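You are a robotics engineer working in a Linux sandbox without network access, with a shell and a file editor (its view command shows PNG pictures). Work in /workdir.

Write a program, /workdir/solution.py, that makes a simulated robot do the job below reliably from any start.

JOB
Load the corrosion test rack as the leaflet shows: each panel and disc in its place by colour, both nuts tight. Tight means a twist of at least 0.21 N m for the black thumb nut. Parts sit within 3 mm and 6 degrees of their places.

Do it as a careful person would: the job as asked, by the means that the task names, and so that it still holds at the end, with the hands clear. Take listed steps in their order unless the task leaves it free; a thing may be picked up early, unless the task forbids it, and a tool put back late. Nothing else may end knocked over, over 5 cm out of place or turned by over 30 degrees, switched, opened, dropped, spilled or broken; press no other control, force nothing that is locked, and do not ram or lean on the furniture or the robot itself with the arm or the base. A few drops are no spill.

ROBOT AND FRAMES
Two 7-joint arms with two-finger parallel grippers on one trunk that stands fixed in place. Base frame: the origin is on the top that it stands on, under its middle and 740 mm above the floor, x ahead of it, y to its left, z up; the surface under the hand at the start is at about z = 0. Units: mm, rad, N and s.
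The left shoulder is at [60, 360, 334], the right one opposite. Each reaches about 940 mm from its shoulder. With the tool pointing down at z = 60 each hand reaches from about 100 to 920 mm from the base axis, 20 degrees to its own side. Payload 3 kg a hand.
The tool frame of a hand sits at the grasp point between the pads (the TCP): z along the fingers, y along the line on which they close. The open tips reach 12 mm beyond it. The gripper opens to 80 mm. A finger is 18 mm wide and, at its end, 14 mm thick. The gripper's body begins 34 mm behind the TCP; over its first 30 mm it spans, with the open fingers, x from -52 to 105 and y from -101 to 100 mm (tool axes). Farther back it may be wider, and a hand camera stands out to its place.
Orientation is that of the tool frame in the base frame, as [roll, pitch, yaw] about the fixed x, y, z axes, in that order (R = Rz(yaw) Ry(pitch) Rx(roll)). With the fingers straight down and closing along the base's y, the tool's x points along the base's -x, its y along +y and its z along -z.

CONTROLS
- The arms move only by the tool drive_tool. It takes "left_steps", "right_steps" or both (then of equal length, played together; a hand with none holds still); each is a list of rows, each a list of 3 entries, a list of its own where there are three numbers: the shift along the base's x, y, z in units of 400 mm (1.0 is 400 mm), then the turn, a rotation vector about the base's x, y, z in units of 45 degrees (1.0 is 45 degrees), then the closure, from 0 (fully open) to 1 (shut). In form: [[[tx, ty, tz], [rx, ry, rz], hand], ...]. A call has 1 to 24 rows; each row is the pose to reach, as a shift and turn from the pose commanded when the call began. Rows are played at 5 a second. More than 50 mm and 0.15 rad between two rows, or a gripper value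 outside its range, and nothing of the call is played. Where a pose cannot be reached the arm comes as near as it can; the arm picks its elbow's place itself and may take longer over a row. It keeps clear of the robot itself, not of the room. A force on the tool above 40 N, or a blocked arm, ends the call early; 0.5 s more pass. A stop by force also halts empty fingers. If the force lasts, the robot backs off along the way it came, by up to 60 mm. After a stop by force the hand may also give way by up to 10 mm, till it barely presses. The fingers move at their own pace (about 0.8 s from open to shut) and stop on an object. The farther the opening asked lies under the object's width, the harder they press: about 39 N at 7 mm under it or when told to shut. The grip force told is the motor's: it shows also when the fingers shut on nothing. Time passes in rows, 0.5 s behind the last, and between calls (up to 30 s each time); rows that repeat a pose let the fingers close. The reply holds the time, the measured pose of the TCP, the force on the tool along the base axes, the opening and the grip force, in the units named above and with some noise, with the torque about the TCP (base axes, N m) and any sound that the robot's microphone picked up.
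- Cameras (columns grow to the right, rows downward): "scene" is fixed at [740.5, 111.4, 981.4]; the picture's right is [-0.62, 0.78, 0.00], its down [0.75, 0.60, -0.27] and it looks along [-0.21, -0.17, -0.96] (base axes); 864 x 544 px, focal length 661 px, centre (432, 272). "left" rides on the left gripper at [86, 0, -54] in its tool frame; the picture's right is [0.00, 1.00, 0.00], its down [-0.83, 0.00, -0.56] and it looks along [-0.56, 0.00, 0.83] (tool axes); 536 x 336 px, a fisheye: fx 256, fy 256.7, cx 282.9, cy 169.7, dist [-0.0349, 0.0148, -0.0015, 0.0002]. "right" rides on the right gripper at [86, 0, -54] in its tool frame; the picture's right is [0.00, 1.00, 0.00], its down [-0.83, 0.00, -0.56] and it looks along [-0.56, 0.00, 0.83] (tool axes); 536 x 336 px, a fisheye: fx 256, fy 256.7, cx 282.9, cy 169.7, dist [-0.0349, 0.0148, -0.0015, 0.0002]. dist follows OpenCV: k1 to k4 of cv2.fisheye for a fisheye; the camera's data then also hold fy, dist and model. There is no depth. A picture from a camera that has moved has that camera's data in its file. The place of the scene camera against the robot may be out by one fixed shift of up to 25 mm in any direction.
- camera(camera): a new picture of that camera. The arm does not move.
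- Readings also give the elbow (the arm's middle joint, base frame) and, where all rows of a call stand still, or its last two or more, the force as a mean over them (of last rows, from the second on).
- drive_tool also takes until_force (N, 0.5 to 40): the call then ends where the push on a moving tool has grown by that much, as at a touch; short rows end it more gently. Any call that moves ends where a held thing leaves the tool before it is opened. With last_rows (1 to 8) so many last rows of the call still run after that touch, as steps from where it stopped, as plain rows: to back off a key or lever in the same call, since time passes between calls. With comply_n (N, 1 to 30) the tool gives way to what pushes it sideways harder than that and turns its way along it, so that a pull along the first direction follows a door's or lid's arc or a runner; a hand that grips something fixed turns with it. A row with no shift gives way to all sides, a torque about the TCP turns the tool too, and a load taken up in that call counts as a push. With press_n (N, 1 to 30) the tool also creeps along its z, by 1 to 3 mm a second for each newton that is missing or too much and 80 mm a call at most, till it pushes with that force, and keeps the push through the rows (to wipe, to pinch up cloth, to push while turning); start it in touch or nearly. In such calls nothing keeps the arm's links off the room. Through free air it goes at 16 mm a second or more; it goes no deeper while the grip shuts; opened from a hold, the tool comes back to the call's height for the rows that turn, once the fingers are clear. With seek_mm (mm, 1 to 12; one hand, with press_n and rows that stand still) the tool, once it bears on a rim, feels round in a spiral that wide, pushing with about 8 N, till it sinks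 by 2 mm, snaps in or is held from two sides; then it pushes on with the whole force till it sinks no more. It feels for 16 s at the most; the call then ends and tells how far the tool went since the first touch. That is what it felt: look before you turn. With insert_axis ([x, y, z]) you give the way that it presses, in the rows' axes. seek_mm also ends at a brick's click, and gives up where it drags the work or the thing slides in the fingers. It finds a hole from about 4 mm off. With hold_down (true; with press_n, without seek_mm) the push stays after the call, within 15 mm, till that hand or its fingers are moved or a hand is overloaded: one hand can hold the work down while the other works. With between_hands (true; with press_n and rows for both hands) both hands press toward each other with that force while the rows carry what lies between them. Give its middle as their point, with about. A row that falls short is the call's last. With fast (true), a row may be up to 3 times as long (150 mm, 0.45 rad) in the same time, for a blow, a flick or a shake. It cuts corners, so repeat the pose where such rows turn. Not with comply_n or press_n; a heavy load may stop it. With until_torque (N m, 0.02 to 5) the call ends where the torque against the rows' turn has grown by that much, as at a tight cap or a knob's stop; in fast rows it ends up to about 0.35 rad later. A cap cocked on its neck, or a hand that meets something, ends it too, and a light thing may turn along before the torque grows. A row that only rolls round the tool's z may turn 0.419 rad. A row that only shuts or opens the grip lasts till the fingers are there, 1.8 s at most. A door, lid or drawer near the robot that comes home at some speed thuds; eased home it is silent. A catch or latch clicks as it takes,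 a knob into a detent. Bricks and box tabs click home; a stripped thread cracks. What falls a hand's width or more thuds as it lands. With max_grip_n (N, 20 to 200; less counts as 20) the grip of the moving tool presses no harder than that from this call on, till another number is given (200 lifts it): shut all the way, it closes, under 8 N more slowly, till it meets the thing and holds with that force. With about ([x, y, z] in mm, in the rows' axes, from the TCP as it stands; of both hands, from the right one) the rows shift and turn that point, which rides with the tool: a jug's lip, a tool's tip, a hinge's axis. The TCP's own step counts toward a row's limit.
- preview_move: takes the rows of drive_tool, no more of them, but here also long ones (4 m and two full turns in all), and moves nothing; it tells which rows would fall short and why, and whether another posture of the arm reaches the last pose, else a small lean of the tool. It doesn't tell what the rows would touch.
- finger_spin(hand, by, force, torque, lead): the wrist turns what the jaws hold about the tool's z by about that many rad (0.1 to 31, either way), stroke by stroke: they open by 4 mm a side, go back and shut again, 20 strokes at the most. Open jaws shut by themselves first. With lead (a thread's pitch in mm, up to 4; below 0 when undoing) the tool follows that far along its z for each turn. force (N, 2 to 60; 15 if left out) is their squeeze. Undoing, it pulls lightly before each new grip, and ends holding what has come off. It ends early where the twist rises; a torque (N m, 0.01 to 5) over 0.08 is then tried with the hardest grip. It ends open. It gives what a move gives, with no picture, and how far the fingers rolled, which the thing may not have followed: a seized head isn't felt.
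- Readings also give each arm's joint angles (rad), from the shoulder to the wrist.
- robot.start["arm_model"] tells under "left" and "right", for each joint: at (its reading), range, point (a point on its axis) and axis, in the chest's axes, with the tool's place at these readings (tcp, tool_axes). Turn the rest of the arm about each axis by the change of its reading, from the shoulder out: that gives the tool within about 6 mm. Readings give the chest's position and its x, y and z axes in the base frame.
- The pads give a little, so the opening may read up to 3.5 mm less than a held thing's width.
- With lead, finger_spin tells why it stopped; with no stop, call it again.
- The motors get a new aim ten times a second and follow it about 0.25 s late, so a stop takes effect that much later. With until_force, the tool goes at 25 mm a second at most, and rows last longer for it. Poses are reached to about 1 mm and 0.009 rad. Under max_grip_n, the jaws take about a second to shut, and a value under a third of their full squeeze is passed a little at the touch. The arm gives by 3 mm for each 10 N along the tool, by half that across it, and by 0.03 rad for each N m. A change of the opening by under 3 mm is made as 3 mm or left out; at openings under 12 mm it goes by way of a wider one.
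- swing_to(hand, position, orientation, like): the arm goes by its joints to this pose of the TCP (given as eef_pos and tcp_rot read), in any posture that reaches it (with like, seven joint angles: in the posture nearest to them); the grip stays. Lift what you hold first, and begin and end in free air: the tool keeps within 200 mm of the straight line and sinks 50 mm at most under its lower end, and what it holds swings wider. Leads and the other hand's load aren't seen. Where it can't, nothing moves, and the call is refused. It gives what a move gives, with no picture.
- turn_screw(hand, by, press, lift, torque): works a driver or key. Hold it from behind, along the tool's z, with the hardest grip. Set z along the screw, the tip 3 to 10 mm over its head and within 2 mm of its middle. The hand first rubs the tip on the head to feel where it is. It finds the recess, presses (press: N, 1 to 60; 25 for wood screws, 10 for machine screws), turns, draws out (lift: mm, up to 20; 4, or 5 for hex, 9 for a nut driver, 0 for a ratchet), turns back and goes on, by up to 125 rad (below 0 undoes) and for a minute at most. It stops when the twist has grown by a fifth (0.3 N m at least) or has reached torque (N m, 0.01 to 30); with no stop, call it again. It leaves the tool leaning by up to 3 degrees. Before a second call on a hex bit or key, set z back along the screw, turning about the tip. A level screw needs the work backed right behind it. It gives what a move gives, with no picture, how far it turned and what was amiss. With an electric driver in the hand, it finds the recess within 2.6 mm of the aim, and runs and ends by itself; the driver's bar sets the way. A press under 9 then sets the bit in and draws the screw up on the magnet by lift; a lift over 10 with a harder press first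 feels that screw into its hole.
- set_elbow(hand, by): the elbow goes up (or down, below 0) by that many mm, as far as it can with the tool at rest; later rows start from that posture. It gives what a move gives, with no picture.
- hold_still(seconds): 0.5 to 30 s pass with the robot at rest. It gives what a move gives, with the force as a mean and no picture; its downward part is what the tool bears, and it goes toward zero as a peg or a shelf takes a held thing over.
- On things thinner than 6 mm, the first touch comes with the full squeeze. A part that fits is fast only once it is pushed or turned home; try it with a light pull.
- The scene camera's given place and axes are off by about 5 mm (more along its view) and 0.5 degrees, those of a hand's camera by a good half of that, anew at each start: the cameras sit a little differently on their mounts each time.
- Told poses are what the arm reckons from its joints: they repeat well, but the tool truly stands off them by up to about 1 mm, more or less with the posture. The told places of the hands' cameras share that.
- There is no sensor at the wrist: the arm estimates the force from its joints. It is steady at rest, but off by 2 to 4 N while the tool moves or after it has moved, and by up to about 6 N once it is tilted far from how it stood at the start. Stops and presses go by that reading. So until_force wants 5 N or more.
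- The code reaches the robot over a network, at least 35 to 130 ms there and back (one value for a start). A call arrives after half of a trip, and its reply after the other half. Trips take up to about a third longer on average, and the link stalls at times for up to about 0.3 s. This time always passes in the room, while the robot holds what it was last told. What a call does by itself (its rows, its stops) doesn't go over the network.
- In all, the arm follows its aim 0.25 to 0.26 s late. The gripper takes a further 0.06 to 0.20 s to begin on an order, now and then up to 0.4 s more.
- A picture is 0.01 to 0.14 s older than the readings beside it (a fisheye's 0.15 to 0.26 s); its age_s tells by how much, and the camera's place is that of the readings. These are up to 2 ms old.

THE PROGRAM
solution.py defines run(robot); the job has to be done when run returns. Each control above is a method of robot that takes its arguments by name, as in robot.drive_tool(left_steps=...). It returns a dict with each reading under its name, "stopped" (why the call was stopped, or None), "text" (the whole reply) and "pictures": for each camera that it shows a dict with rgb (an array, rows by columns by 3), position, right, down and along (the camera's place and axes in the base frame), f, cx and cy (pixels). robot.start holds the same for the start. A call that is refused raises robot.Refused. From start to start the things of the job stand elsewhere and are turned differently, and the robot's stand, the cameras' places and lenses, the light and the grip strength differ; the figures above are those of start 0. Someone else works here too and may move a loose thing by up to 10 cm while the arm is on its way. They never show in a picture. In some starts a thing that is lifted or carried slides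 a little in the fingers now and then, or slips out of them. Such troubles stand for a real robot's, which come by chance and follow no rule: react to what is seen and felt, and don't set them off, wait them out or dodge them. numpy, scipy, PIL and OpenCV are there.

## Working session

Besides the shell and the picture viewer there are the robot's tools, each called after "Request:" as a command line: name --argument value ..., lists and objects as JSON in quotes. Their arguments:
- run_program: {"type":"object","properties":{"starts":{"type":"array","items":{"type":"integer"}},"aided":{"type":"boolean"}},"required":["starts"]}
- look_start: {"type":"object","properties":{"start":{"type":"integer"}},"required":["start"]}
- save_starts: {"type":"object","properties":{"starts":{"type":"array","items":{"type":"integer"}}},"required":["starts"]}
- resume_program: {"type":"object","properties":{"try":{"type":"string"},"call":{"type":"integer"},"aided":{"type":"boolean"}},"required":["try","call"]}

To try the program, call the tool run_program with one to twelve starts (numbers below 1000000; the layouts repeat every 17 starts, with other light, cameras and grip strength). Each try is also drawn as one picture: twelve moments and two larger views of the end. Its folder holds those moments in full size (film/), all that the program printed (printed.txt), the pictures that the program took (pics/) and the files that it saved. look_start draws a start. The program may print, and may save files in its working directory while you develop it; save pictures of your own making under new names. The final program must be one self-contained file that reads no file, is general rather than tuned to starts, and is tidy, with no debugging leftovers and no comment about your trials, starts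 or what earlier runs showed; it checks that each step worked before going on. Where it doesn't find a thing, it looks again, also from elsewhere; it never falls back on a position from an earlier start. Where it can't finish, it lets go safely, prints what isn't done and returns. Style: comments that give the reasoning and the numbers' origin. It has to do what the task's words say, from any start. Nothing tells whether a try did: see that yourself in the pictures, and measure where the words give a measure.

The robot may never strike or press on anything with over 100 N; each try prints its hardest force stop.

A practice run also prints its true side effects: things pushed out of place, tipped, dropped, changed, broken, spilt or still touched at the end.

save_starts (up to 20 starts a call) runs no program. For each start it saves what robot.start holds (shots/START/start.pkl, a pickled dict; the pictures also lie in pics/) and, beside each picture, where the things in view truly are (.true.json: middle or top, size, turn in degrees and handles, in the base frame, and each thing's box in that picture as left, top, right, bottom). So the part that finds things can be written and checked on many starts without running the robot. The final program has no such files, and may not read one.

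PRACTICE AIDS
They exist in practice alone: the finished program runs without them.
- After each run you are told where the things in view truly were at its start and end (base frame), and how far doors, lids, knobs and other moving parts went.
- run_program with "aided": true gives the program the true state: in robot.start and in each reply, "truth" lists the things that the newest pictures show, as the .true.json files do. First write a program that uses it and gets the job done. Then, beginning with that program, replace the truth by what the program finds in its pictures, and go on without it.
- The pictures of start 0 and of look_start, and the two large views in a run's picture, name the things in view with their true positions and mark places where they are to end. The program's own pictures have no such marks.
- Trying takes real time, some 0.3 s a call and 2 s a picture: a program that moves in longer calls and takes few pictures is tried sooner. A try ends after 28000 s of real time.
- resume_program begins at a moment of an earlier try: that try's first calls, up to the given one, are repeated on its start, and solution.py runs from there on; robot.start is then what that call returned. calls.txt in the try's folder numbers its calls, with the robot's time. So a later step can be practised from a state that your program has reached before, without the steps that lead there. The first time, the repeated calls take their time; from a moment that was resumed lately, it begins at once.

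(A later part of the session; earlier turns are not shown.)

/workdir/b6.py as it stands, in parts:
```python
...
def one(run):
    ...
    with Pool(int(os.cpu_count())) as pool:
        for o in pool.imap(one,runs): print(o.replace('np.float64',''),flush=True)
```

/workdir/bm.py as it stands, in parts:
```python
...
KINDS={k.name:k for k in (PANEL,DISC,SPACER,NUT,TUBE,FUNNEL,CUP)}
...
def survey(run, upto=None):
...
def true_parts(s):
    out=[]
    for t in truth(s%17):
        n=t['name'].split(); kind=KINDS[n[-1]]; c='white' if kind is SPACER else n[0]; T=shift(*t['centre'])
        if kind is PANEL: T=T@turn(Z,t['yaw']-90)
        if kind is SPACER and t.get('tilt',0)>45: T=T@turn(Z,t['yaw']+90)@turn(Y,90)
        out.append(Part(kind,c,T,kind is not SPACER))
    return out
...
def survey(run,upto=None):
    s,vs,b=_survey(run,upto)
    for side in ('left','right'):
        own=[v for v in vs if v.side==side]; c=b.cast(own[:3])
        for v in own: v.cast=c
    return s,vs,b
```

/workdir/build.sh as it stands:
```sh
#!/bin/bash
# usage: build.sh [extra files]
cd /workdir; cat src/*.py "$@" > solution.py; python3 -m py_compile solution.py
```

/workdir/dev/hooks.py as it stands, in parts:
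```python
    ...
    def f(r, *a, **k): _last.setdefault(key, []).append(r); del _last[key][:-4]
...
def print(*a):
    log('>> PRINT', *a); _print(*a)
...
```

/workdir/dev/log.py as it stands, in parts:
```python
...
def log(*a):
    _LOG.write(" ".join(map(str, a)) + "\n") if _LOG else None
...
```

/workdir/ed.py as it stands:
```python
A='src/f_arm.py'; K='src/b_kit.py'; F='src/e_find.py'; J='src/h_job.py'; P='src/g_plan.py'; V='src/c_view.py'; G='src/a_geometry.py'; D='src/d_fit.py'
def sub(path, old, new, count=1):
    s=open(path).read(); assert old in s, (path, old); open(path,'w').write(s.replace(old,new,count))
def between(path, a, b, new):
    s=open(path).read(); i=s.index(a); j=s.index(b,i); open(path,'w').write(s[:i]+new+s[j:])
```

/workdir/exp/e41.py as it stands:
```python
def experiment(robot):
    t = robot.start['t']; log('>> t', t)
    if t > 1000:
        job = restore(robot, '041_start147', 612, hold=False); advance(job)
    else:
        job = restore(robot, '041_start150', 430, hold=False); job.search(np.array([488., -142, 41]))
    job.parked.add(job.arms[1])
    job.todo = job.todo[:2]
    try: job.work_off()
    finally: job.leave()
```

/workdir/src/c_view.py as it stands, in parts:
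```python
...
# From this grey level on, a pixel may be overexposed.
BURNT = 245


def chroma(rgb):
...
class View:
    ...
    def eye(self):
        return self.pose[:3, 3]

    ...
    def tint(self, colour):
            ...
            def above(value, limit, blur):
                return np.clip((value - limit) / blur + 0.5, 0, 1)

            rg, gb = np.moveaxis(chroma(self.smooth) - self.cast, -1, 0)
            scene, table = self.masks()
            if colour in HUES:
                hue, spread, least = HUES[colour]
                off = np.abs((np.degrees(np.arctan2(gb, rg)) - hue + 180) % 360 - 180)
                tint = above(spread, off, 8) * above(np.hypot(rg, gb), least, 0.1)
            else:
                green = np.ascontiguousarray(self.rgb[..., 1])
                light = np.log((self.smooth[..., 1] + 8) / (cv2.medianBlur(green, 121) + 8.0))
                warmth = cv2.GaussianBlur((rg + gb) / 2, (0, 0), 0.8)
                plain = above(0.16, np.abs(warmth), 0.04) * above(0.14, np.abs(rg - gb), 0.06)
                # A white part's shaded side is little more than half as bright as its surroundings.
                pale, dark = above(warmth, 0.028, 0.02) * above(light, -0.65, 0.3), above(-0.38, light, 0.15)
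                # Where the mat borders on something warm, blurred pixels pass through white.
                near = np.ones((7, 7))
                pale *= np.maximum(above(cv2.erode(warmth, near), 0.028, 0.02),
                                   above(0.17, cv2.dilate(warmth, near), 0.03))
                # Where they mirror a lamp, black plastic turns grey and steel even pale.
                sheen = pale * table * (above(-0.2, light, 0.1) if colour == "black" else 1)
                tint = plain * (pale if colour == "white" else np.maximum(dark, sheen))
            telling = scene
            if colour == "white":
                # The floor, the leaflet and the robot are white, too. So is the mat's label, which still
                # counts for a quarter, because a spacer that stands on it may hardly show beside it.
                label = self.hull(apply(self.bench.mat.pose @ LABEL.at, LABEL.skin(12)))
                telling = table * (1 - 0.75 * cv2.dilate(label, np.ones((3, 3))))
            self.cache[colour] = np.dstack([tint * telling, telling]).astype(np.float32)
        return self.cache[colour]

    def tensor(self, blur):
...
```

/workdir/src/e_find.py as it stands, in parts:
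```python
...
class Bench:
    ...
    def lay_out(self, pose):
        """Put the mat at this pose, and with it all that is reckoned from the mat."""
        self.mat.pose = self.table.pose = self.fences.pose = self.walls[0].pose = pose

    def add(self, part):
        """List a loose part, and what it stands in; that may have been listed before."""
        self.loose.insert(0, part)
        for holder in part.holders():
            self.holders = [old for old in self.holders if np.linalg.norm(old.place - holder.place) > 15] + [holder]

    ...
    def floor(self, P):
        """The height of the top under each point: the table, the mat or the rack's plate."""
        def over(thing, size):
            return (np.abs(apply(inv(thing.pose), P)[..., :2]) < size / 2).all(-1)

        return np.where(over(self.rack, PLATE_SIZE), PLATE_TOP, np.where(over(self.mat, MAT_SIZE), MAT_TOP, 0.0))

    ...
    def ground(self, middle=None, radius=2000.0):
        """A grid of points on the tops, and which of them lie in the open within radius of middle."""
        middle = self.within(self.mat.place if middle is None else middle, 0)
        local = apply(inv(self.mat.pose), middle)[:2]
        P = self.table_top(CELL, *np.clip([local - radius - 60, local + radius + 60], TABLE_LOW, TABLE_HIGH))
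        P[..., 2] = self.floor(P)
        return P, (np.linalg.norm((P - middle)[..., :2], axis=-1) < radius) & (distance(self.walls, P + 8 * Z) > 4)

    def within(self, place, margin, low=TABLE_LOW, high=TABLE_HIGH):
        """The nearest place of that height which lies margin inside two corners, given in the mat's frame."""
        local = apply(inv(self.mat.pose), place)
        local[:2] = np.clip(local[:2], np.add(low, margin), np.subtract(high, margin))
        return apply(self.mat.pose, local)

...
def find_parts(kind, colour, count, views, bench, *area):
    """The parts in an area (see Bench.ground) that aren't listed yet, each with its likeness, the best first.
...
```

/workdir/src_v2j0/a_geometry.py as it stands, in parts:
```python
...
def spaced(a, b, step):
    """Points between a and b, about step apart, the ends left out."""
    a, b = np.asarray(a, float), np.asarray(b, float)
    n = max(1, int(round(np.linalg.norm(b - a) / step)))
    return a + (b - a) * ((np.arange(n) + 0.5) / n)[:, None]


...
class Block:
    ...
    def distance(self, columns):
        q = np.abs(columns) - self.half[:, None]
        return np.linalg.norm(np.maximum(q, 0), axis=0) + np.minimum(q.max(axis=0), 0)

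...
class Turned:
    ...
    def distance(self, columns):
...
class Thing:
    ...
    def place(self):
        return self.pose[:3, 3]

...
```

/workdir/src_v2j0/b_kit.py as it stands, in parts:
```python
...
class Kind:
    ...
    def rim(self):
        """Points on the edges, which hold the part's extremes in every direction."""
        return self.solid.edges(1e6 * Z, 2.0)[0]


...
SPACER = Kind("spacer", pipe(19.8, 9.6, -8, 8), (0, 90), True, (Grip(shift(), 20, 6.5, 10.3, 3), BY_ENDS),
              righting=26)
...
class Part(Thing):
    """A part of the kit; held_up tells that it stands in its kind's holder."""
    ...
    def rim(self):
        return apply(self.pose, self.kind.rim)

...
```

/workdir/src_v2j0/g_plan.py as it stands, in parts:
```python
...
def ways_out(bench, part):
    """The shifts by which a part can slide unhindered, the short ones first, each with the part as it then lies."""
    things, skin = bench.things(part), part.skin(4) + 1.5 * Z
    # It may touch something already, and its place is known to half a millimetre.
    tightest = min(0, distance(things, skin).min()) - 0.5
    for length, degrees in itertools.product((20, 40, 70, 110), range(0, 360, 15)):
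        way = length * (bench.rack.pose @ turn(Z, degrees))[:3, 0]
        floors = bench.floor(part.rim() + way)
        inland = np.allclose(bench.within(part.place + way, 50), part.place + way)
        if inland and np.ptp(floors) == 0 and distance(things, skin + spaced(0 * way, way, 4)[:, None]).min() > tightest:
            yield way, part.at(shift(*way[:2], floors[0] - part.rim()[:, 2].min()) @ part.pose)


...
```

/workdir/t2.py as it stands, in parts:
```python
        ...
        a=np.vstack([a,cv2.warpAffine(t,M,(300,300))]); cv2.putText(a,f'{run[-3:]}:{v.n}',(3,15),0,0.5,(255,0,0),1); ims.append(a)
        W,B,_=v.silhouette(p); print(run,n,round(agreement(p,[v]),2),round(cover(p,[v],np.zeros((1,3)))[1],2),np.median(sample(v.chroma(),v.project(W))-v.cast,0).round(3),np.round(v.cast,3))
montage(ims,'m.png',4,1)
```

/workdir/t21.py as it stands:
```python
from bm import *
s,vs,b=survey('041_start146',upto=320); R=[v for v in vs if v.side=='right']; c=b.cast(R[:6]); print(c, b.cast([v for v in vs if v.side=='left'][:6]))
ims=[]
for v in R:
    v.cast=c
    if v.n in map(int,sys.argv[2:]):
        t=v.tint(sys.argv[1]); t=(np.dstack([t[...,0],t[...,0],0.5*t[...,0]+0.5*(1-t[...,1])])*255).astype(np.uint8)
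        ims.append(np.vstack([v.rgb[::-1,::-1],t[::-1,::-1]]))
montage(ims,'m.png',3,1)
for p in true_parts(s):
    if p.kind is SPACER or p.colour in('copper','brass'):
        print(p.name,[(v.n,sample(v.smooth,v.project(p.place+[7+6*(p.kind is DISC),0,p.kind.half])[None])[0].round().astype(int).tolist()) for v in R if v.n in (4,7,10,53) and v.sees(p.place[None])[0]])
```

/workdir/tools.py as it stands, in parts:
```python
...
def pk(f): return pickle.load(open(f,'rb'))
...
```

View /workdir/v/m.png

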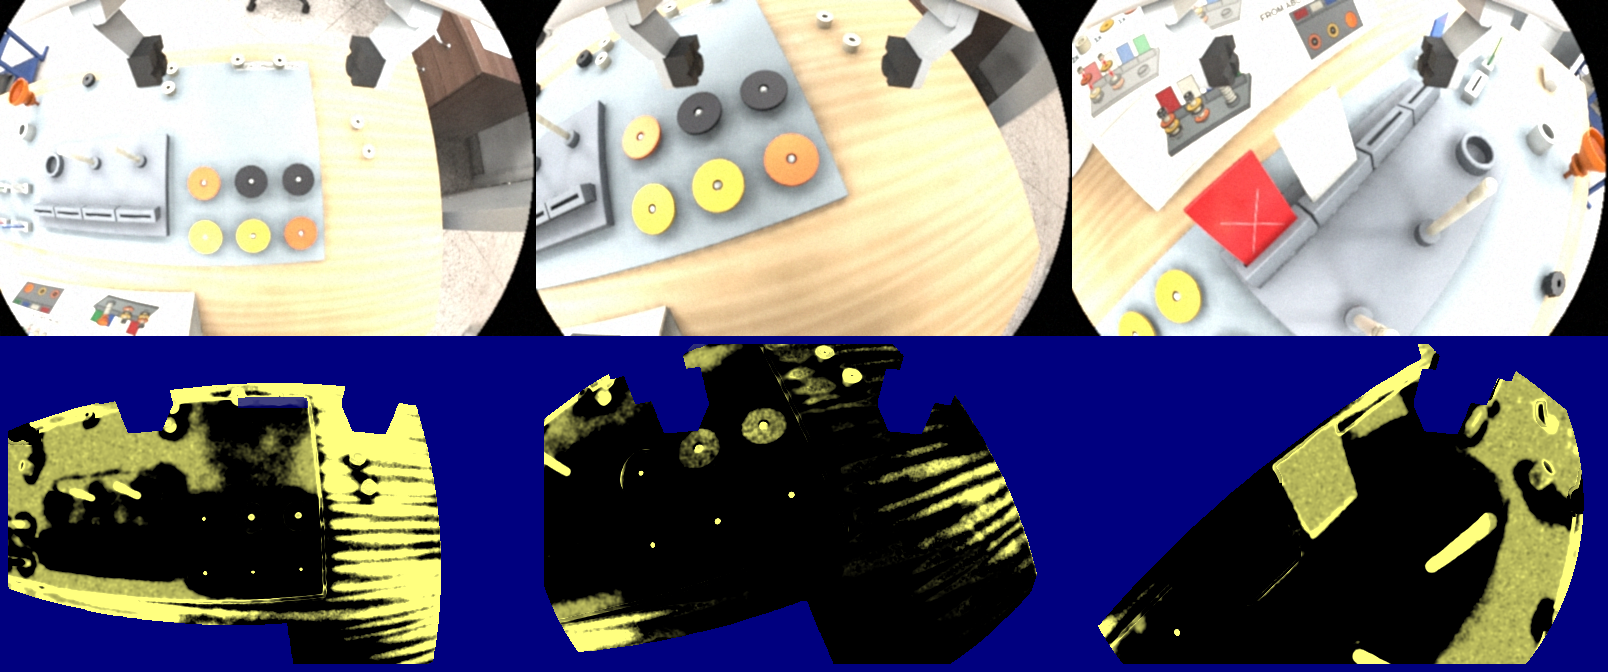

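```bash
cd /workdir && python3 - <<'E'
from ed import *
sub(V,"""                green = np.ascontiguousarray(self.rgb[..., 1])
                light = np.log((self.smooth[..., 1] + 8) / (cv2.medianBlur(green, 121) + 8.0))
""","""                around = cv2.medianBlur(np.ascontiguousarray(self.rgb[..., 1]), 121).astype(np.float32)
                light = np.log((self.smooth[..., 1] + 8) / (around + 8))
""")
sub(V,"""                telling = table * (1 - 0.75 * cv2.dilate(label, np.ones((3, 3))))
""","""                telling = table * (1 - 0.75 * cv2.dilate(label, np.ones((3, 3))))
                # Where all is overexposed, only the shaded sides still tell white things from the ground.
                telling *= 1 - GL * above(around, 215, 20) * above(self.smooth.max(2), BURNT, 10)
""")
sub(V,"BURNT = 245\n","BURNT = 245\nimport os; GL = float(os.environ.get('GL', 0.9))\n")
E
sed -i 's/c=b.cast(own\[:3\])/c=b.cast(own[:6])/' bm.py; for g in 0 0.8 0.9 1; do GL=$g python3 - <<'E'
import sys; sys.argv=['x']
from b6 import *
print(one('041_start146').replace('np.float64',''))
E
done; python3 t21.py white 4 7 10
```

```text
041_start146 L10 0.00 0.00 0.00* 0.00 0.00 0.00* / []
041_start146 L10 0.24 0.53 0.45* 0.59 0.25 0.42* / []
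041_start146 L10 0.00 0.53 0.45* 0.60 0.00 0.42* / []
041_start146 L10 0.00 0.53 0.45* 0.60 0.00 0.42* / []
[-0.04905772 -0.0158217 ] [-0.04942274 -0.00393248]
white spacer [(4, [255, 254, 252]), (7, [254, 254, 253]), (10, [255, 254, 255]), (53, [252, 252, 248])]
copper disc [(4, [253, 227, 135]), (7, [255, 188, 112]), (10, [254, 207, 123]), (53, [255, 207, 123])]
white spacer [(4, [253, 253, 253]), (7, [255, 254, 252]), (10, [255, 255, 253]), (53, [253, 254, 252])]
brass disc [(4, [254, 254, 138]), (7, [253, 253, 154]), (10, [254, 254, 125]), (53, [254, 253, 147])]
white spacer [(7, [255, 255, 251])]
white spacer [(4, [254, 255, 255]), (7, [251, 251, 250]), (10, [254, 254, 253]), (53, [254, 254, 253])]
copper disc [(4, [254, 230, 141]), (7, [253, 217, 130]), (10, [255, 210, 128]), (53, [255, 254, 174])]
white spacer [(4, [254, 254, 253]), (7, [253, 252, 250]), (10, [255, 255, 254]), (53, [253, 252, 247])]
brass disc [(4, [255, 255, 146]), (7, [255, 255, 132]), (10, [254, 254, 123]), (53, [254, 254, 121])]
white spacer [(4, [255, 255, 254]), (7, [255, 254, 253])]
```

View /workdir/v/m.png

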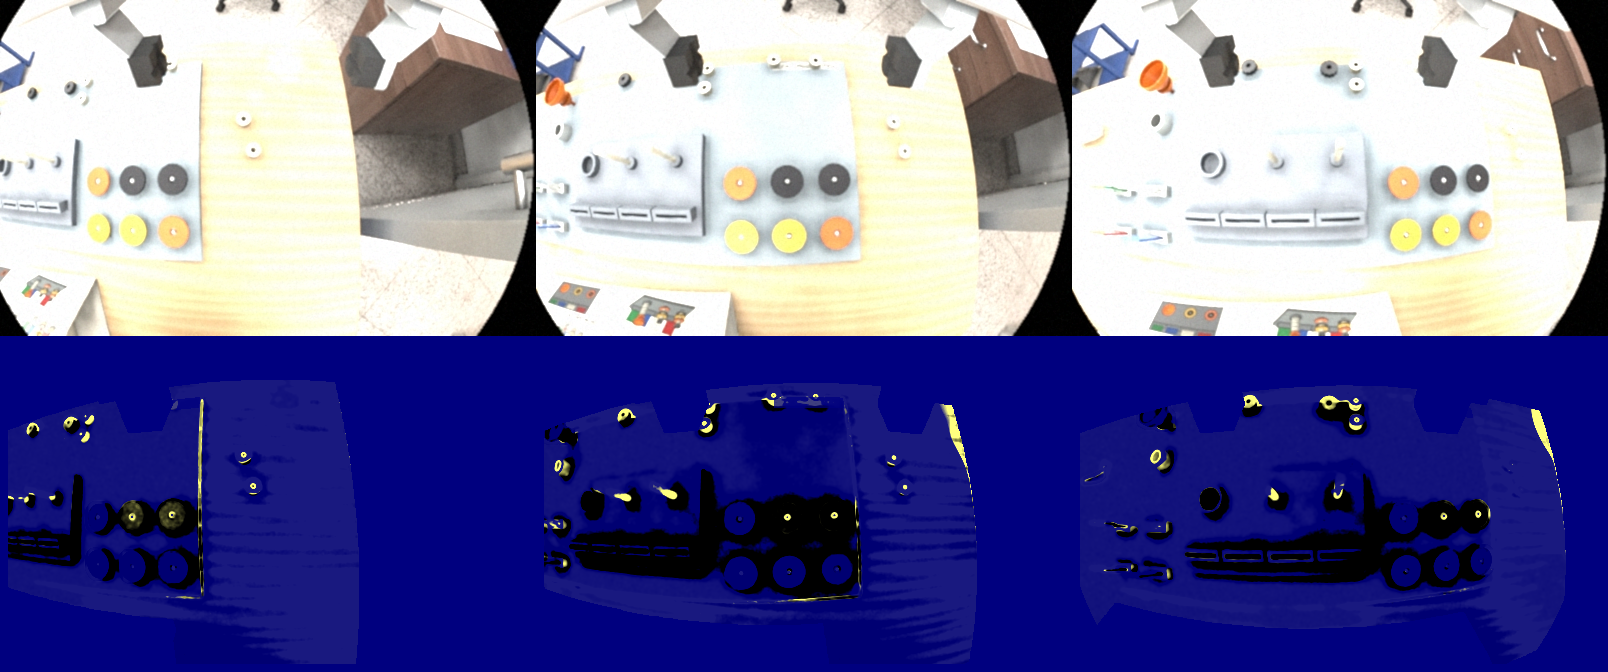

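```bash
cd /workdir && for g in 0.7 0.75 0.85; do GL=$g python3 - <<'E'
import sys; sys.argv=['x']
from b6 import *
print(one('041_start146').replace('np.float64',''))
E
done; cat > t22.py <<'E'
from bm import *
s,vs,b=survey('041_start146',upto=146); 
N=sorted(int(f.split("/s")[-1][:-4]) for f in glob.glob(f"runs/041_start146/s[0-9]*.pkl")); st=pk(f'runs/041_start146/s{N[40]:03d}.pkl'); b.lay_out(st['mat'])
for k,c,T,h in st['loose']:
    if k not in('spacer','nut'): b.add(Part(KINDS[k],c,T,h))
vs=[v for v in vs if v.eye[2]>300 or v.n<45]; print([v.n for v in vs])
print([p.place.round().tolist() for p in true_parts(s) if p.kind is SPACER])
print([(round(l,2),p.place.round().tolist(),round(p.tilt)) for p,l in find_parts(SPACER,'white',6,vs,b)])
E
GL=0.75 python3 t22.py | sed 's/np.float64//g' & GL=0.8 python3 t22.py | sed 's/np.float64//g'; wait
```

```text
041_start146 L10 0.23 0.00 0.45* 0.00 0.00 0.00* / []
041_start146 L10 0.23 0.53 0.45* 0.00 0.00 0.00* / []
041_start146 L10 0.25 0.53 0.45* 0.59 0.25 0.42* / []
[4, 7, 10, 13, 16, 19, 25, 28, 31, 35, 38, 41, 44, 89, 92, 95, 99, 102, 105, 124, 127, 130, 134, 137, 140]
[[551.0, -517.0, 8.0], [653.0, -223.0, 16.0], [659.0, -332.0, 16.0], [617.0, -221.0, 16.0], [503.0, -530.0, 8.0], [655.0, -399.0, 16.0]]
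[((0.63), [505.0, -530.0, 8.0], 0), ((0.62), [654.0, -223.0, 16.0], 0), ((0.6), [552.0, -516.0, 8.0], 0), ((0.48), [660.0, -331.0, 16.0], 0), ((0.37), [573.0, 382.0, 16.0], 13)]
[4, 7, 10, 13, 16, 19, 25, 28, 31, 35, 38, 41, 44, 89, 92, 95, 99, 102, 105, 124, 127, 130, 134, 137, 140]
[[551.0, -517.0, 8.0], [653.0, -223.0, 16.0], [659.0, -332.0, 16.0], [617.0, -221.0, 16.0], [503.0, -530.0, 8.0], [655.0, -399.0, 16.0]]
[((0.63), [505.0, -530.0, 8.0], 0), ((0.62), [654.0, -223.0, 16.0], 0), ((0.62), [618.0, -220.0, 16.0], 0), ((0.6), [552.0, -516.0, 8.0], 0), ((0.49), [660.0, -331.0, 16.0], 0), ((0.36), [656.0, -398.0, 16.0], 0)]
```

```bash
cd /workdir && python3 - <<'E'
from ed import *
sub(V,"import os; GL = float(os.environ.get('GL', 0.9))\n","")
sub(V,"1 - GL *","1 - 0.85 *")
sub(V,"# Where all is overexposed, only the shaded sides still tell white things from the ground.","# Where most is overexposed, little but their shaded sides tells white things from the ground.")
E
sed -i 's/v.chroma()/chroma(v.smooth)/g' *.py; timeout 560 python3 b6.py 041
```

```text
041_start134 L15 0.64 0.00 0.61 0.60 0.60 0.57* / [((0.55), [680, -361, 8], 0)]
041_start145 L9 0.70 0.62 0.63* 0.60 0.62 0.62 / []
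041_start146 L10 0.25 0.53 0.45* 0.59 0.25 0.42* / []
041_start147 L11 0.61 0.55* 0.58 0.53 0.50* 0.56 / []
041_start148 L12 0.59 0.59 0.67 0.58 0.60* 0.66 / []
041_start149 L13 0.64 0.55 0.67 0.56 0.59 0.63 / []
041_start150 L14 0.63 0.67 0.61 0.00 0.60 0.71 / [((0.57), [441, -269, 8], 0)]
041_start151 L15 0.67 0.55 0.58 0.57 0.58 0.52* / []
041_start152 L16 0.68 0.00 0.65 0.66 0.70 0.55 / [((0.59), [410, -245, 8], 78)]
041_start153 L0 0.61 0.65 0.57* 0.60 0.00* 0.68 / [((0.51), [684, -246, 8], 0)]
041_start154 L1 0.66 0.66 0.60 0.70 0.59* 0.60 / []
041_start162 L9 0.69 0.64 0.64* 0.60 0.63 0.61 / []
```

```bash
cd /workdir && ./build.sh dev/log.py dev/hooks.py dev/resume.py exp/e41.py
```

```text
(no output)
```

Request:
resume_program --try "041_start150" --call 430

```text
start 150: the program ran to its end; ended at 868 s after 68 calls; force stops 0; side effects: none; picture: runs/044_start150/film.png
truly, at the start (base frame, mm): steel disc middle [609.0, -234.0, 20.0], turned 135.0 degrees; nylon spacer middle [839.0, -225.0, 8.0], turned -126.0 degrees; copper disc middle [602.0, -334.0, 20.0], turned 135.0 degrees; nylon spacer middle [745.0, -216.0, 16.0], turned 147.0 degrees; brass disc middle [509.0, -240.0, 20.0], turned 135.0 degrees; nylon spacer middle [762.0, -305.0, 8.0], turned -60.0 degrees; steel disc middle [655.0, -281.0, 20.0], turned 135.0 degrees; nylon spacer middle [443.0, -269.0, 9.0], turned -39.0 degrees; copper disc middle [562.0, -187.0, 20.0], turned 135.0 degrees; nylon spacer middle [750.0, -355.0, 8.0], turned 95.0 degrees; brass disc middle [556.0, -287.0, 20.0], turned 135.0 degrees; nylon spacer middle [614.0, -132.0, 16.0], turned -27.0 degrees; red scribed panel middle [166.0, 95.0, 48.0], turned 135.0 degrees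; white scribed panel middle [279.0, 88.0, 48.0], turned 135.0 degrees; blue scribed panel middle [226.0, 35.0, 48.0], turned 135.0 degrees; green scribed panel middle [219.0, 148.0, 48.0], turned 135.0 degrees
truly, at the end (base frame, mm): steel disc middle [519.0, -97.0, 41.0], turned -180.0 degrees; nylon spacer middle [519.0, -97.0, 72.0], turned -34.0 degrees; copper disc middle [460.0, -38.0, 41.0], turned -169.0 degrees; nylon spacer middle [461.0, -38.0, 72.0], turned -138.0 degrees; brass disc middle [461.0, -38.0, 83.0], turned -100.0 degrees; nylon spacer middle [460.0, -38.0, 51.0], turned 8.0 degrees; steel disc middle [460.0, -38.0, 62.0], turned -131.0 degrees; nylon spacer middle [443.0, -269.0, 9.0], turned -39.0 degrees; copper disc middle [519.0, -96.0, 83.0], turned 134.0 degrees; nylon spacer middle [519.0, -96.0, 51.0], turned -179.0 degrees; brass disc middle [519.0, -96.0, 62.0], turned -177.0 degrees; nylon spacer middle [519.0, -97.0, 93.0], turned 54.0 degrees; red scribed panel middle [457.0, -161.0, 69.0], turned 135.0 degrees; white scribed panel middle [412.0, -116.0, 69.0], turned 135.0 degrees; blue scribed panel middle [366.0, -70.0, 69.0], turned 135.0 degrees; green scribed panel middle [321.0, -25.0, 69.0], turned 135.0 degrees
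```

```bash
cd /workdir; awk 'length>120{print FILENAME":"FNR": "$0}' src/*.py; python3 -m pyflakes --version 2>/dev/null; sed -n 1,60p src/a_geometry.py; cat src/b_kit.py
```

```text
src/g_plan.py:132:         if inland and np.ptp(floors) == 0 and distance(things, skin + spaced(0 * way, way, 4)[:, None]).min() > tightest:
"""Loads the corrosion test rack as its leaflet shows.

The hand cameras first look over the table, and are calibrated on the rack. Each thing is known as a
solid, and is found by laying that over the colours and edges in the pictures. Then the leaflet's steps
follow in their order: a part is looked at again, picked up, measured between the fingers, felt into its
seat and seen to be home. What has been moved, has slipped or lies the wrong way is searched for,
stood up or passed to the other hand, and its step is tried again.

Lengths are in mm, angles in degrees unless rad is named. A pose is a 4 x 4 matrix, in the base frame
unless another is named.
"""

import copy
import itertools
from collections import Counter
from contextlib import suppress
from dataclasses import dataclass
from functools import cached_property
from operator import itemgetter

import cv2
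import numpy as np
from scipy.spatial.transform import Rotation

X, Y, Z = np.eye(3)


# ---------------------------------------------------------------- frames

def shift(x=0.0, y=0.0, z=0.0):
    T = np.eye(4)
    T[:3, 3] = x, y, z
    return T


def turn(axis, degrees):
    T = np.eye(4)
    T[:3, :3] = Rotation.from_rotvec(unit(axis) * np.radians(degrees)).as_matrix()
    return T


def raised(T, height):
    return shift(z=height) @ T


def unit(v):
    v = np.asarray(v, float)
    return v / np.maximum(np.linalg.norm(v, axis=-1, keepdims=True), 1e-12)


def inv(T):
    return np.linalg.inv(T)


def apply(T, points):
    return np.asarray(points, float) @ T[:3, :3].T + T[:3, 3]


def nudge(T, twist):
    """T shifted by twist[:3] and turned about its own origin by twist[3:] (base axes)."""


# ---------------------------------------------------------------- the kit
# Sizes in mm, measured in the hand cameras' pictures and by the jaws' opening. A thing's frame
# has z up as it stands; parts have their origin in the middle of their length.

MAT_TOP, PLATE_TOP, BOSS_TOP, SOCKET_TOP, STUD_TOP = 8.0, 26.0, 38.0, 41.0, 122.0
MAT_SIZE, PLATE_SIZE = np.array([320.0, 718.0]), np.array([149.0, 269.0])
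# The table's corners in the mat's frame: it ends 43 mm before the mat and 240 mm beside it.
TABLE_LOW, TABLE_HIGH = np.array([-340.0, -599.0]), np.array([203.0, 599.0])
# Other furniture stands near the table's ends, an open door 100 mm from the right one. The hands stay between these.
FENCES = np.array([-640.0, 800.0])

# The rack's frame lies on the table under the middle of the plate, x from slots to studs.
STUDS = [shift(34.6, -95.0), shift(34.6, -12.0)]
SOCKET = shift(34.6, 85.2)
SLOTS = [shift(-45.4, y, 49.0) @ turn(Y, -20) for y in (-96, -32, 32, 96)]
SLOT_DEPTH = 18.0


def make_mat():
    """Its frame lies on the table, x away from the leaflet, which stands along a long side."""
    return Thing("mat", [Block((*MAT_SIZE, MAT_TOP), shift(z=MAT_TOP / 2), only_top=True)])


# The kit's name on a white strip, in the mat's frame.
LABEL = Block((15, 111, 0.1), shift(149.5, -295.5, MAT_TOP))


def make_table():
    return Thing("table", [Block((4000, 4000, 100), shift(z=-50))])


def make_fences():
    return Thing("fences", [Block((4000, 200, 2000), shift(y=v)) for v in FENCES + [-100, 100]])


def make_leaflet():
    """The room that the leaflet may take, in the mat's frame: a propped card that leans back by 30 degrees."""
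    return Thing("leaflet", [Block((20, 650, 320), shift(-210, 25) @ turn(Y, -30) @ shift(-10, 0, 150)),
                             Block((160, 650, 20), shift(-310, 25, 10))])


def make_robot(shoulders):
    """The trunk's post and the parts of the arms that stand on the table."""
    return Thing("robot", [pipe(130, 0, 0, 110), pipe(50, 0, 110, 600)]
                 + [pipe(width, 0, low, high, shift(*shoulder[:2])) for shoulder in shoulders
                    for width, low, high in ((220, 0, 140), (160, 140, 400))])


def make_rack():
    shown = [Block((*PLATE_SIZE, 18), shift(z=PLATE_TOP - 9), only_top=True),
             pipe(41, 31.5, PLATE_TOP, SOCKET_TOP, SOCKET)]
    for stud in STUDS:
        shown += [Turned([(0, BOSS_TOP), (3.9, BOSS_TOP), (3.9, STUD_TOP - 1), (3, STUD_TOP), (0, STUD_TOP)], stud),
                  pipe(19.5, 0, PLATE_TOP, BOSS_TOP, stud)]
    shown += [Block((4.1, 49.5, 1), slot @ shift(z=-0.5), only_top=True) for slot in SLOTS]
    blocks = [Block((16, 62, 24), slot @ shift(z=-12)) for slot in SLOTS]
    return Thing("rack", shown + blocks, shown=shown)


def make_fingers(gap):
    """The fingers in the tool frame: the task's figures, the rest as the other camera shows it."""
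    solids = []
    for side in (-1, 1):
        solids += [Block((18, 14, 18), shift(0, side * (gap / 2 + 7), 3)),
                   Block((20, 14, 14), shift(0, side * (gap / 2 + 14), -13)),
                   Block((22, 27, 16), shift(0, side * (gap / 2 + 13.5), -28))]
    return Thing("fingers", solids)


# The gripper's body in two tiers, its clamp, the camera, the camera's stalk, the wrist's knob and the wrist.
HAND = Thing("hand", [Block((44, 202, 28), shift(z=-51)), Block((62, 202, 55), shift(z=-90)),
                      Block((24, 40, 40), shift(-41, 0, -64)),
                      Block((30, 30, 24), shift(92, 0, -64) @ turn(Y, -34)),
                      Block((66, 10, 10), shift(55, 0, -79) @ turn(Y, -22)),
                      Block((80, 190, 40), shift(-38, 0, -140)), pipe(110, 0, -300, -117)])
PALM = Thing("palm", HAND.solids[:1])
BULK = np.vstack([HAND.skin(40), make_fingers(80).skin(40)])


@dataclass(eq=False)
class Grip:
    """A place where a part can be pinched. The jaws close along the frame's y and come down its z."""
    frame: np.ndarray
    width: float
    deepest: float      # how far beyond the TCP that place is held; the fingertips lie at 12
    shallowest: float   # and how far out it may lie where the fingertips need room
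    by_the_top: float = 0.0     # how much farther at a pinch, if the tool comes along the part's axis


@dataclass(eq=False)
class Kind:
    name: str
    solid: object
    tilts: tuple             # the angles from upright at which it lies still on a top
    reversible: bool         # whether it fits either way up
    grips: tuple = ()        # the first is the one in which it is fitted
    askew: float = 16.0      # how far the tool may be off its axis as it is fitted, in degrees
    righting: float = 0.0    # from which lean it settles safely into a rest: half of that which topples it
    holder: object = None    # what it may stand in on the mat, in its own frame
    squeeze: float = 200.0   # the grip's limit in N; 20 is the least, for thin plastic

    @property
    def half(self):
        return self.solid.high[2]

    @property
    def reach(self):
        """How far its middle may lie from that of a patch of its colour."""
        return max(10.0, 0.5 * np.linalg.norm(self.solid.high[1:]))

    @cached_property
    def rim(self):
        """Points on the edges, which hold the part's extremes in every direction."""
        return self.solid.edges(1e6 * Z, 2.0)[0]


BY_ENDS = Grip(turn(X, 90), 16, 5, 10)
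PANEL = Kind("panel", Block((3, 48, 80)), (90,), True,
             (Grip(shift(z=27) @ turn(Z, 90), 3, 0, 6), Grip(shift(z=14) @ turn(Y, 90), 48, 9, 12)),
             askew=31, righting=50, holder=Block((16, 62, 16), shift(z=-32)))
DISC = Kind("disc", Turned([(4.75, -2.5), (22.6, -2.5), (22.8, 2.3), (4.75, 2.5)]), (0,), True,
            (Grip(shift(), 46, 4.5, 11.3),), righting=40,
            holder=Turned([(0, -11.5), (15, -11.5), (15, -2.5), (4, -2.5), (4, 8), (0, 8)]))
SPACER = Kind("spacer", pipe(19.8, 9.6, -8, 8), (0, 90), True, (Grip(shift(), 20, 6.5, 10.3, 3), BY_ENDS),
              righting=26)
NUT = Kind("nut", Turned([(4.2, -8), (8, -8), (8, -4), (13.4, -4), (13.4, 8), (4.2, 8)]), (0, 90, 180), False,
           (Grip(shift(z=2), 27.5, 5, 9.5, 2), BY_ENDS), righting=20)
TUBE = Kind("tube", Turned([(0, -45), (15, -45), (15, 45), (12, 45), (12, -42), (0, -42)]), (0, 90), False,
            (Grip(shift(z=33), 30, 3, 7.5), Grip(shift(), 30, 3, 7.5)), askew=40, righting=9, squeeze=20)
FUNNEL = Kind("funnel", Turned([(1.5, -38), (3.2, -38), (3.2, -22), (7, -22), (11, -15), (11, -9), (16, -9), (16, -5),
                                (11, -5), (28.5, 26), (28.5, 38), (26.5, 38), (26.5, 26), (1.5, -20)]),
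              (0, 70, 180), False,
              (Grip(shift(z=32), 57, 2, 8), Grip(shift(z=-7), 32, 7, 10), Grip(shift(z=-33), 6.4, 8, 11)),
              askew=50, righting=15, squeeze=20)
# The cup that the funnel comes in. It stays where it is, and from above it looks like the tube.
CUP = Kind("cup", pipe(34, 24, -15, 15), (0,), True)


class Part(Thing):
    """A part of the kit; held_up tells that it stands in its kind's holder."""

    def __init__(self, kind, colour, pose=None, held_up=False):
        super().__init__(f"{colour} {kind.name}", [kind.solid], pose)
        self.kind, self.colour, self.held_up = kind, colour, held_up

    @property
    def tilt(self):
        tilt = angle(self.axis, Z)
        return min(tilt, 180 - tilt) if self.kind.reversible else tilt

    def rim(self):
        return apply(self.pose, self.kind.rim)

    @property
    def steady(self):
        """Whether it can be set down like this on a bare top; the funnel does stand on its tip, but only just."""
        rim = self.rim()
        feet = rim[rim[:, 2] < rim[:, 2].min() + 1]
        return not self.held_up and np.ptp(feet[:, :2], axis=0).max() > 0.3 * (self.place[2] - feet[0, 2])

    def headings(self):
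        """The turns about the vertical that make it look different, some 6 mm apart at its ends."""
        if self.kind is not PANEL and not 1 < self.tilt < 179:
            return [0]
        step = min(22.5, np.degrees(6 / np.linalg.norm(self.rim()[:, :2] - self.place[:2], axis=1).max()))
        return np.arange(0, 180 if self.kind.reversible else 360, step)

    def spins(self):
        """The turns about its own axis that leave it as it is."""
        return [turn(Z, degrees) for degrees in range(0, 360, 180 if self.kind is PANEL else 15)]

    def turns(self):
        """The part in all poses that can't be told from this one."""
        flips = [np.eye(4), turn(X, 180)] if self.kind.reversible else [np.eye(4)]
        return [self.at(self.pose @ flip @ spin) for flip in flips for spin in self.spins()]

    def holders(self):
        return [Thing("holder", [self.kind.holder], self.pose)] if self.held_up else []


# ---------------------------------------------------------------- the leaflet

@dataclass(eq=False)
class Seat:
    name: str
    part: Part      # as it is to end, in the rack's frame
    way: float      # how far it travels along its axis from the first touch to there
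    least: float    # and how much of that has to be done before it may be let go

    @cached_property
    def settled(self):
        """The part once it is let go: the slot's play lets a panel lean by 3.5 degrees more."""
        if self.part.kind is not PANEL:
            return self.part
        return self.part.at(self.part.pose @ shift(-2, 0, 0.5) @ turn(Y, -3.5))

    def entry(self, depth, inset=7.0, degrees=14.0):
        """How the part stands against its seat once it has gone in by depth.

        A slot is only 1.5 mm longer than a panel is wide, so that goes in by a corner, inset from
        the slot's end. The tilt puts the corner nearly under the grip and lets it sink by 10 mm.
        It is the corner on the side of the slots that are still empty.
        """
        if self.part.kind is not PANEL:
            return shift(z=self.way - depth)
        corner = shift(0, *PANEL.solid.half[1:] * [1, -1])
        return corner @ shift(0, -inset, self.way - depth) @ turn(X, -degrees) @ inv(corner)


def leaflet_steps():
    """The leaflet's steps 2 to 7 in their order. Slots and studs count from the end away from the socket."""
    for n, (slot, colour) in enumerate(zip(SLOTS, ("red", "white", "blue", "green")), 1):
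        yield Seat(f"{colour} panel in slot {n}", Part(PANEL, colour, slot @ shift(z=PANEL.half - SLOT_DEPTH)),
                   SLOT_DEPTH, SLOT_DEPTH - 4)
    layers = [layer for metals in (("steel", "copper"), ("brass", "steel"), ("copper", "brass"))
              for layer in ((DISC, metals), (SPACER, ("white", "white")))] + [(NUT, ("black", "black"))]
    foot = BOSS_TOP
    for kind, colours in layers:
        for n, (stud, colour) in enumerate(zip(STUDS, colours), 1):
            # 8 mm down a stud nothing comes off it again; the nut meets the thread after 12.
            yield Seat(f"{colour} {kind.name} on stud {n}", Part(kind, colour, stud @ shift(z=foot + kind.half)),
                       STUD_TOP - foot, 8)
        foot += 2 * kind.half
    tube = SOCKET @ shift(z=PLATE_TOP + TUBE.half)
    yield Seat("tube in the socket", Part(TUBE, "white", tube), SOCKET_TOP - PLATE_TOP, SOCKET_TOP - PLATE_TOP - 4)
    # The funnel rests on its flange, which lies 9 mm under its middle and 29 mm over its tip.
    yield Seat("funnel on the tube", Part(FUNNEL, "orange", tube @ shift(z=TUBE.half + 9)), 29, 26)
```

```bash
cd /workdir && sed -n 297,308p runs/041_start151/log.txt | cut -c1-330; grep -v TOUCH runs/041_start151/log.txt | grep -i 'stopped\|force' | grep -v 'it sank' | grep -v 'until_force=[0-9]* p.*[0-9]  $' | cut -c1-330
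```

```text
>> PICKED 0s copper disc [388.7 -511.5 19.7] z[0.00 0.00 1.00] h-0.0 H right stage None held [0.1 -0.0 4.6] z[0.00 0.01 -1.00] h179.8
#289 t581 drive r n16  p[498.1, -201.2, 139.2] F[0.2, 0.7, -1.0] T0.26 q[-0.7, 0.2, 1.0, 2.5, -0.3, 0.6, -1.5] gap44.0/20  
#290 camera right
>> sight [-1.6 0.2 10.2] z[0.04 0.01 -1.00] h179.8 agree 0.32 0.73 0.66 True rack [463.6 -189.6 0.0] z[0.00 0.00 1.00] h0.3 
#291 t583 drive r n2  p[498.6, -202.0, 137.6] F[0.1, 0.6, -0.7] T0.19 q[-0.6, 0.2, 0.9, 2.5, -0.4, 0.6, -1.5] gap44.0/20  
#292 t584 drive r n11 until_force=9 p[499.4, -202.4, 131.8] F[0.4, 0.6, 0.1] T0.14 q[-0.6, 0.2, 0.9, 2.5, -0.4, 0.5, -1.4] gap44.0/19 stopped in row 3: TOUCH 
#293 t588 drive r n3 press_n=8 seek_mm=4 insert_axis=[-0.0, -0.0, -1.0] p[498.7, -201.4, 112.1] F[0.9, 0.7, -1.4] T0.19 q[-0.5, 0.3, 0.8, 2.5, -0.5, 0.5, -1.4] gap44.0/20 stopped in row 3: the force on the tool passed its limit at 40 N (the readings are from after the stop) {'the right tool went since the first touch': [-0.8, 0.
>> LOWER copper disc on stud 2 True
#294 t589 drive r n1  p[498.7, -201.3, 112.1] F[0.9, 0.7, -0.8] T0.15 q[-0.5, 0.3, 0.8, 2.5, -0.5, 0.5, -1.4] gap52.0/0  
#295 t590 drive r n2  p[498.7, -201.3, 112.1] F[0.9, 0.5, -0.8] T0.14 q[-0.5, 0.3, 0.8, 2.5, -0.5, 0.5, -1.4] gap52.0/0  
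#296 t592 drive r n4  p[498.1, -201.5, 157.3] F[1.3, 0.8, -0.7] T0.19 q[-0.7, 0.1, 1.0, 2.5, -0.2, 0.6, -1.6] gap52.0/0  
#297 camera right
#293 t588 drive r n3 press_n=8 seek_mm=4 insert_axis=[-0.0, -0.0, -1.0] p[498.7, -201.4, 112.1] F[0.9, 0.7, -1.4] T0.19 q[-0.5, 0.3, 0.8, 2.5, -0.5, 0.5, -1.4] gap44.0/20 stopped in row 3: the force on the tool passed its limit at 40 N (the readings are from after the stop) {'the right tool went since the first touch': [-0.8, 0.
#375 t703 drive r n3 press_n=8 seek_mm=4 insert_axis=[-0.0, -0.0, -1.0] p[498.5, -285.1, 86.8] F[0.3, 0.8, -0.6] T0.26 q[-0.8, 0.3, 0.8, 2.5, -0.6, 0.4, -1.2] gap18.8/20 stopped in row 3: the force on the tool passed its limit at 45 N (the readings are from after the stop) 
#497 t922 finge r n0 by=31 lead=1.5 force=15 torque=0.33 p[498.5, -285.0, 120.9] F[0.5, 1.4, -1.4] T0.15 q[0.2, 0.1, -0.0, 2.6, -0.0, 0.5, 1.7] gap42.5/0  {'fingers rolled': 19.024, 'strokes': 7}
#498 t981 finge r n0 by=31 lead=1.5 force=15 torque=0.33 p[498.1, -285.3, 118.3] F[-0.2, 1.2, 0.1] T0.02 q[0.2, 0.1, -0.1, 2.6, 0.0, 0.4, 1.6] gap43.0/0  {'fingers rolled': 15.708, 'strokes': 6}
#499 t1014 finge r n0 by=31 lead=1.5 force=15 torque=0.33 p[497.9, -285.4, 117.8] F[0.9, 0.4, -0.5] T0.18 q[-0.0, 0.1, 0.2, 2.6, -0.1, 0.4, -1.0] gap41.8/0 the twist at the wrist rose to the torque asked for {'fingers rolled': 3.211, 'strokes': 4}
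#579 t1170 finge r n0 by=31 lead=1.5 force=15 torque=0.33 p[499.5, -202.2, 119.6] F[0.3, 0.6, -0.8] T0.1 q[0.4, 0.2, -0.0, 2.5, -0.0, 0.5, 1.8] gap41.8/0  {'fingers rolled': 19.199, 'strokes': 7}
#580 t1246 finge r n0 by=31 lead=1.5 force=15 torque=0.33 p[498.8, -201.7, 114.5] F[1.5, 0.9, -1.8] T0.17 q[0.3, 0.2, 0.1, 2.5, -0.1, 0.5, 0.7] gap41.8/0 the twist at the wrist rose to the torque asked for {'fingers rolled': 18.012, 'strokes': 8}
```

```bash
cd /workdir && python3 - <<'E'
from ed import *
sub(P,"""        floors = bench.floor(part.rim() + way)
        inland = np.allclose(bench.within(part.place + way, 50), part.place + way)
        if inland and np.ptp(floors) == 0 and distance(things, skin + spaced(0 * way, way, 4)[:, None]).min() > tightest:
""","""        floors = bench.floor(part.rim() + way)
        safe = np.ptp(floors) == 0 and np.allclose(bench.within(part.place + way, 50), part.place + way)
        if safe and distance(things, skin + spaced(0 * way, way, 4)[:, None]).min() > tightest:
""")
E
rm -rf src_v2j0; cp -r src src_v2j; ./build.sh dev/log.py dev/hooks.py; df -h . | tail -1
```

```text
/dev/vda        252G  4.5G   77G   6% /
```

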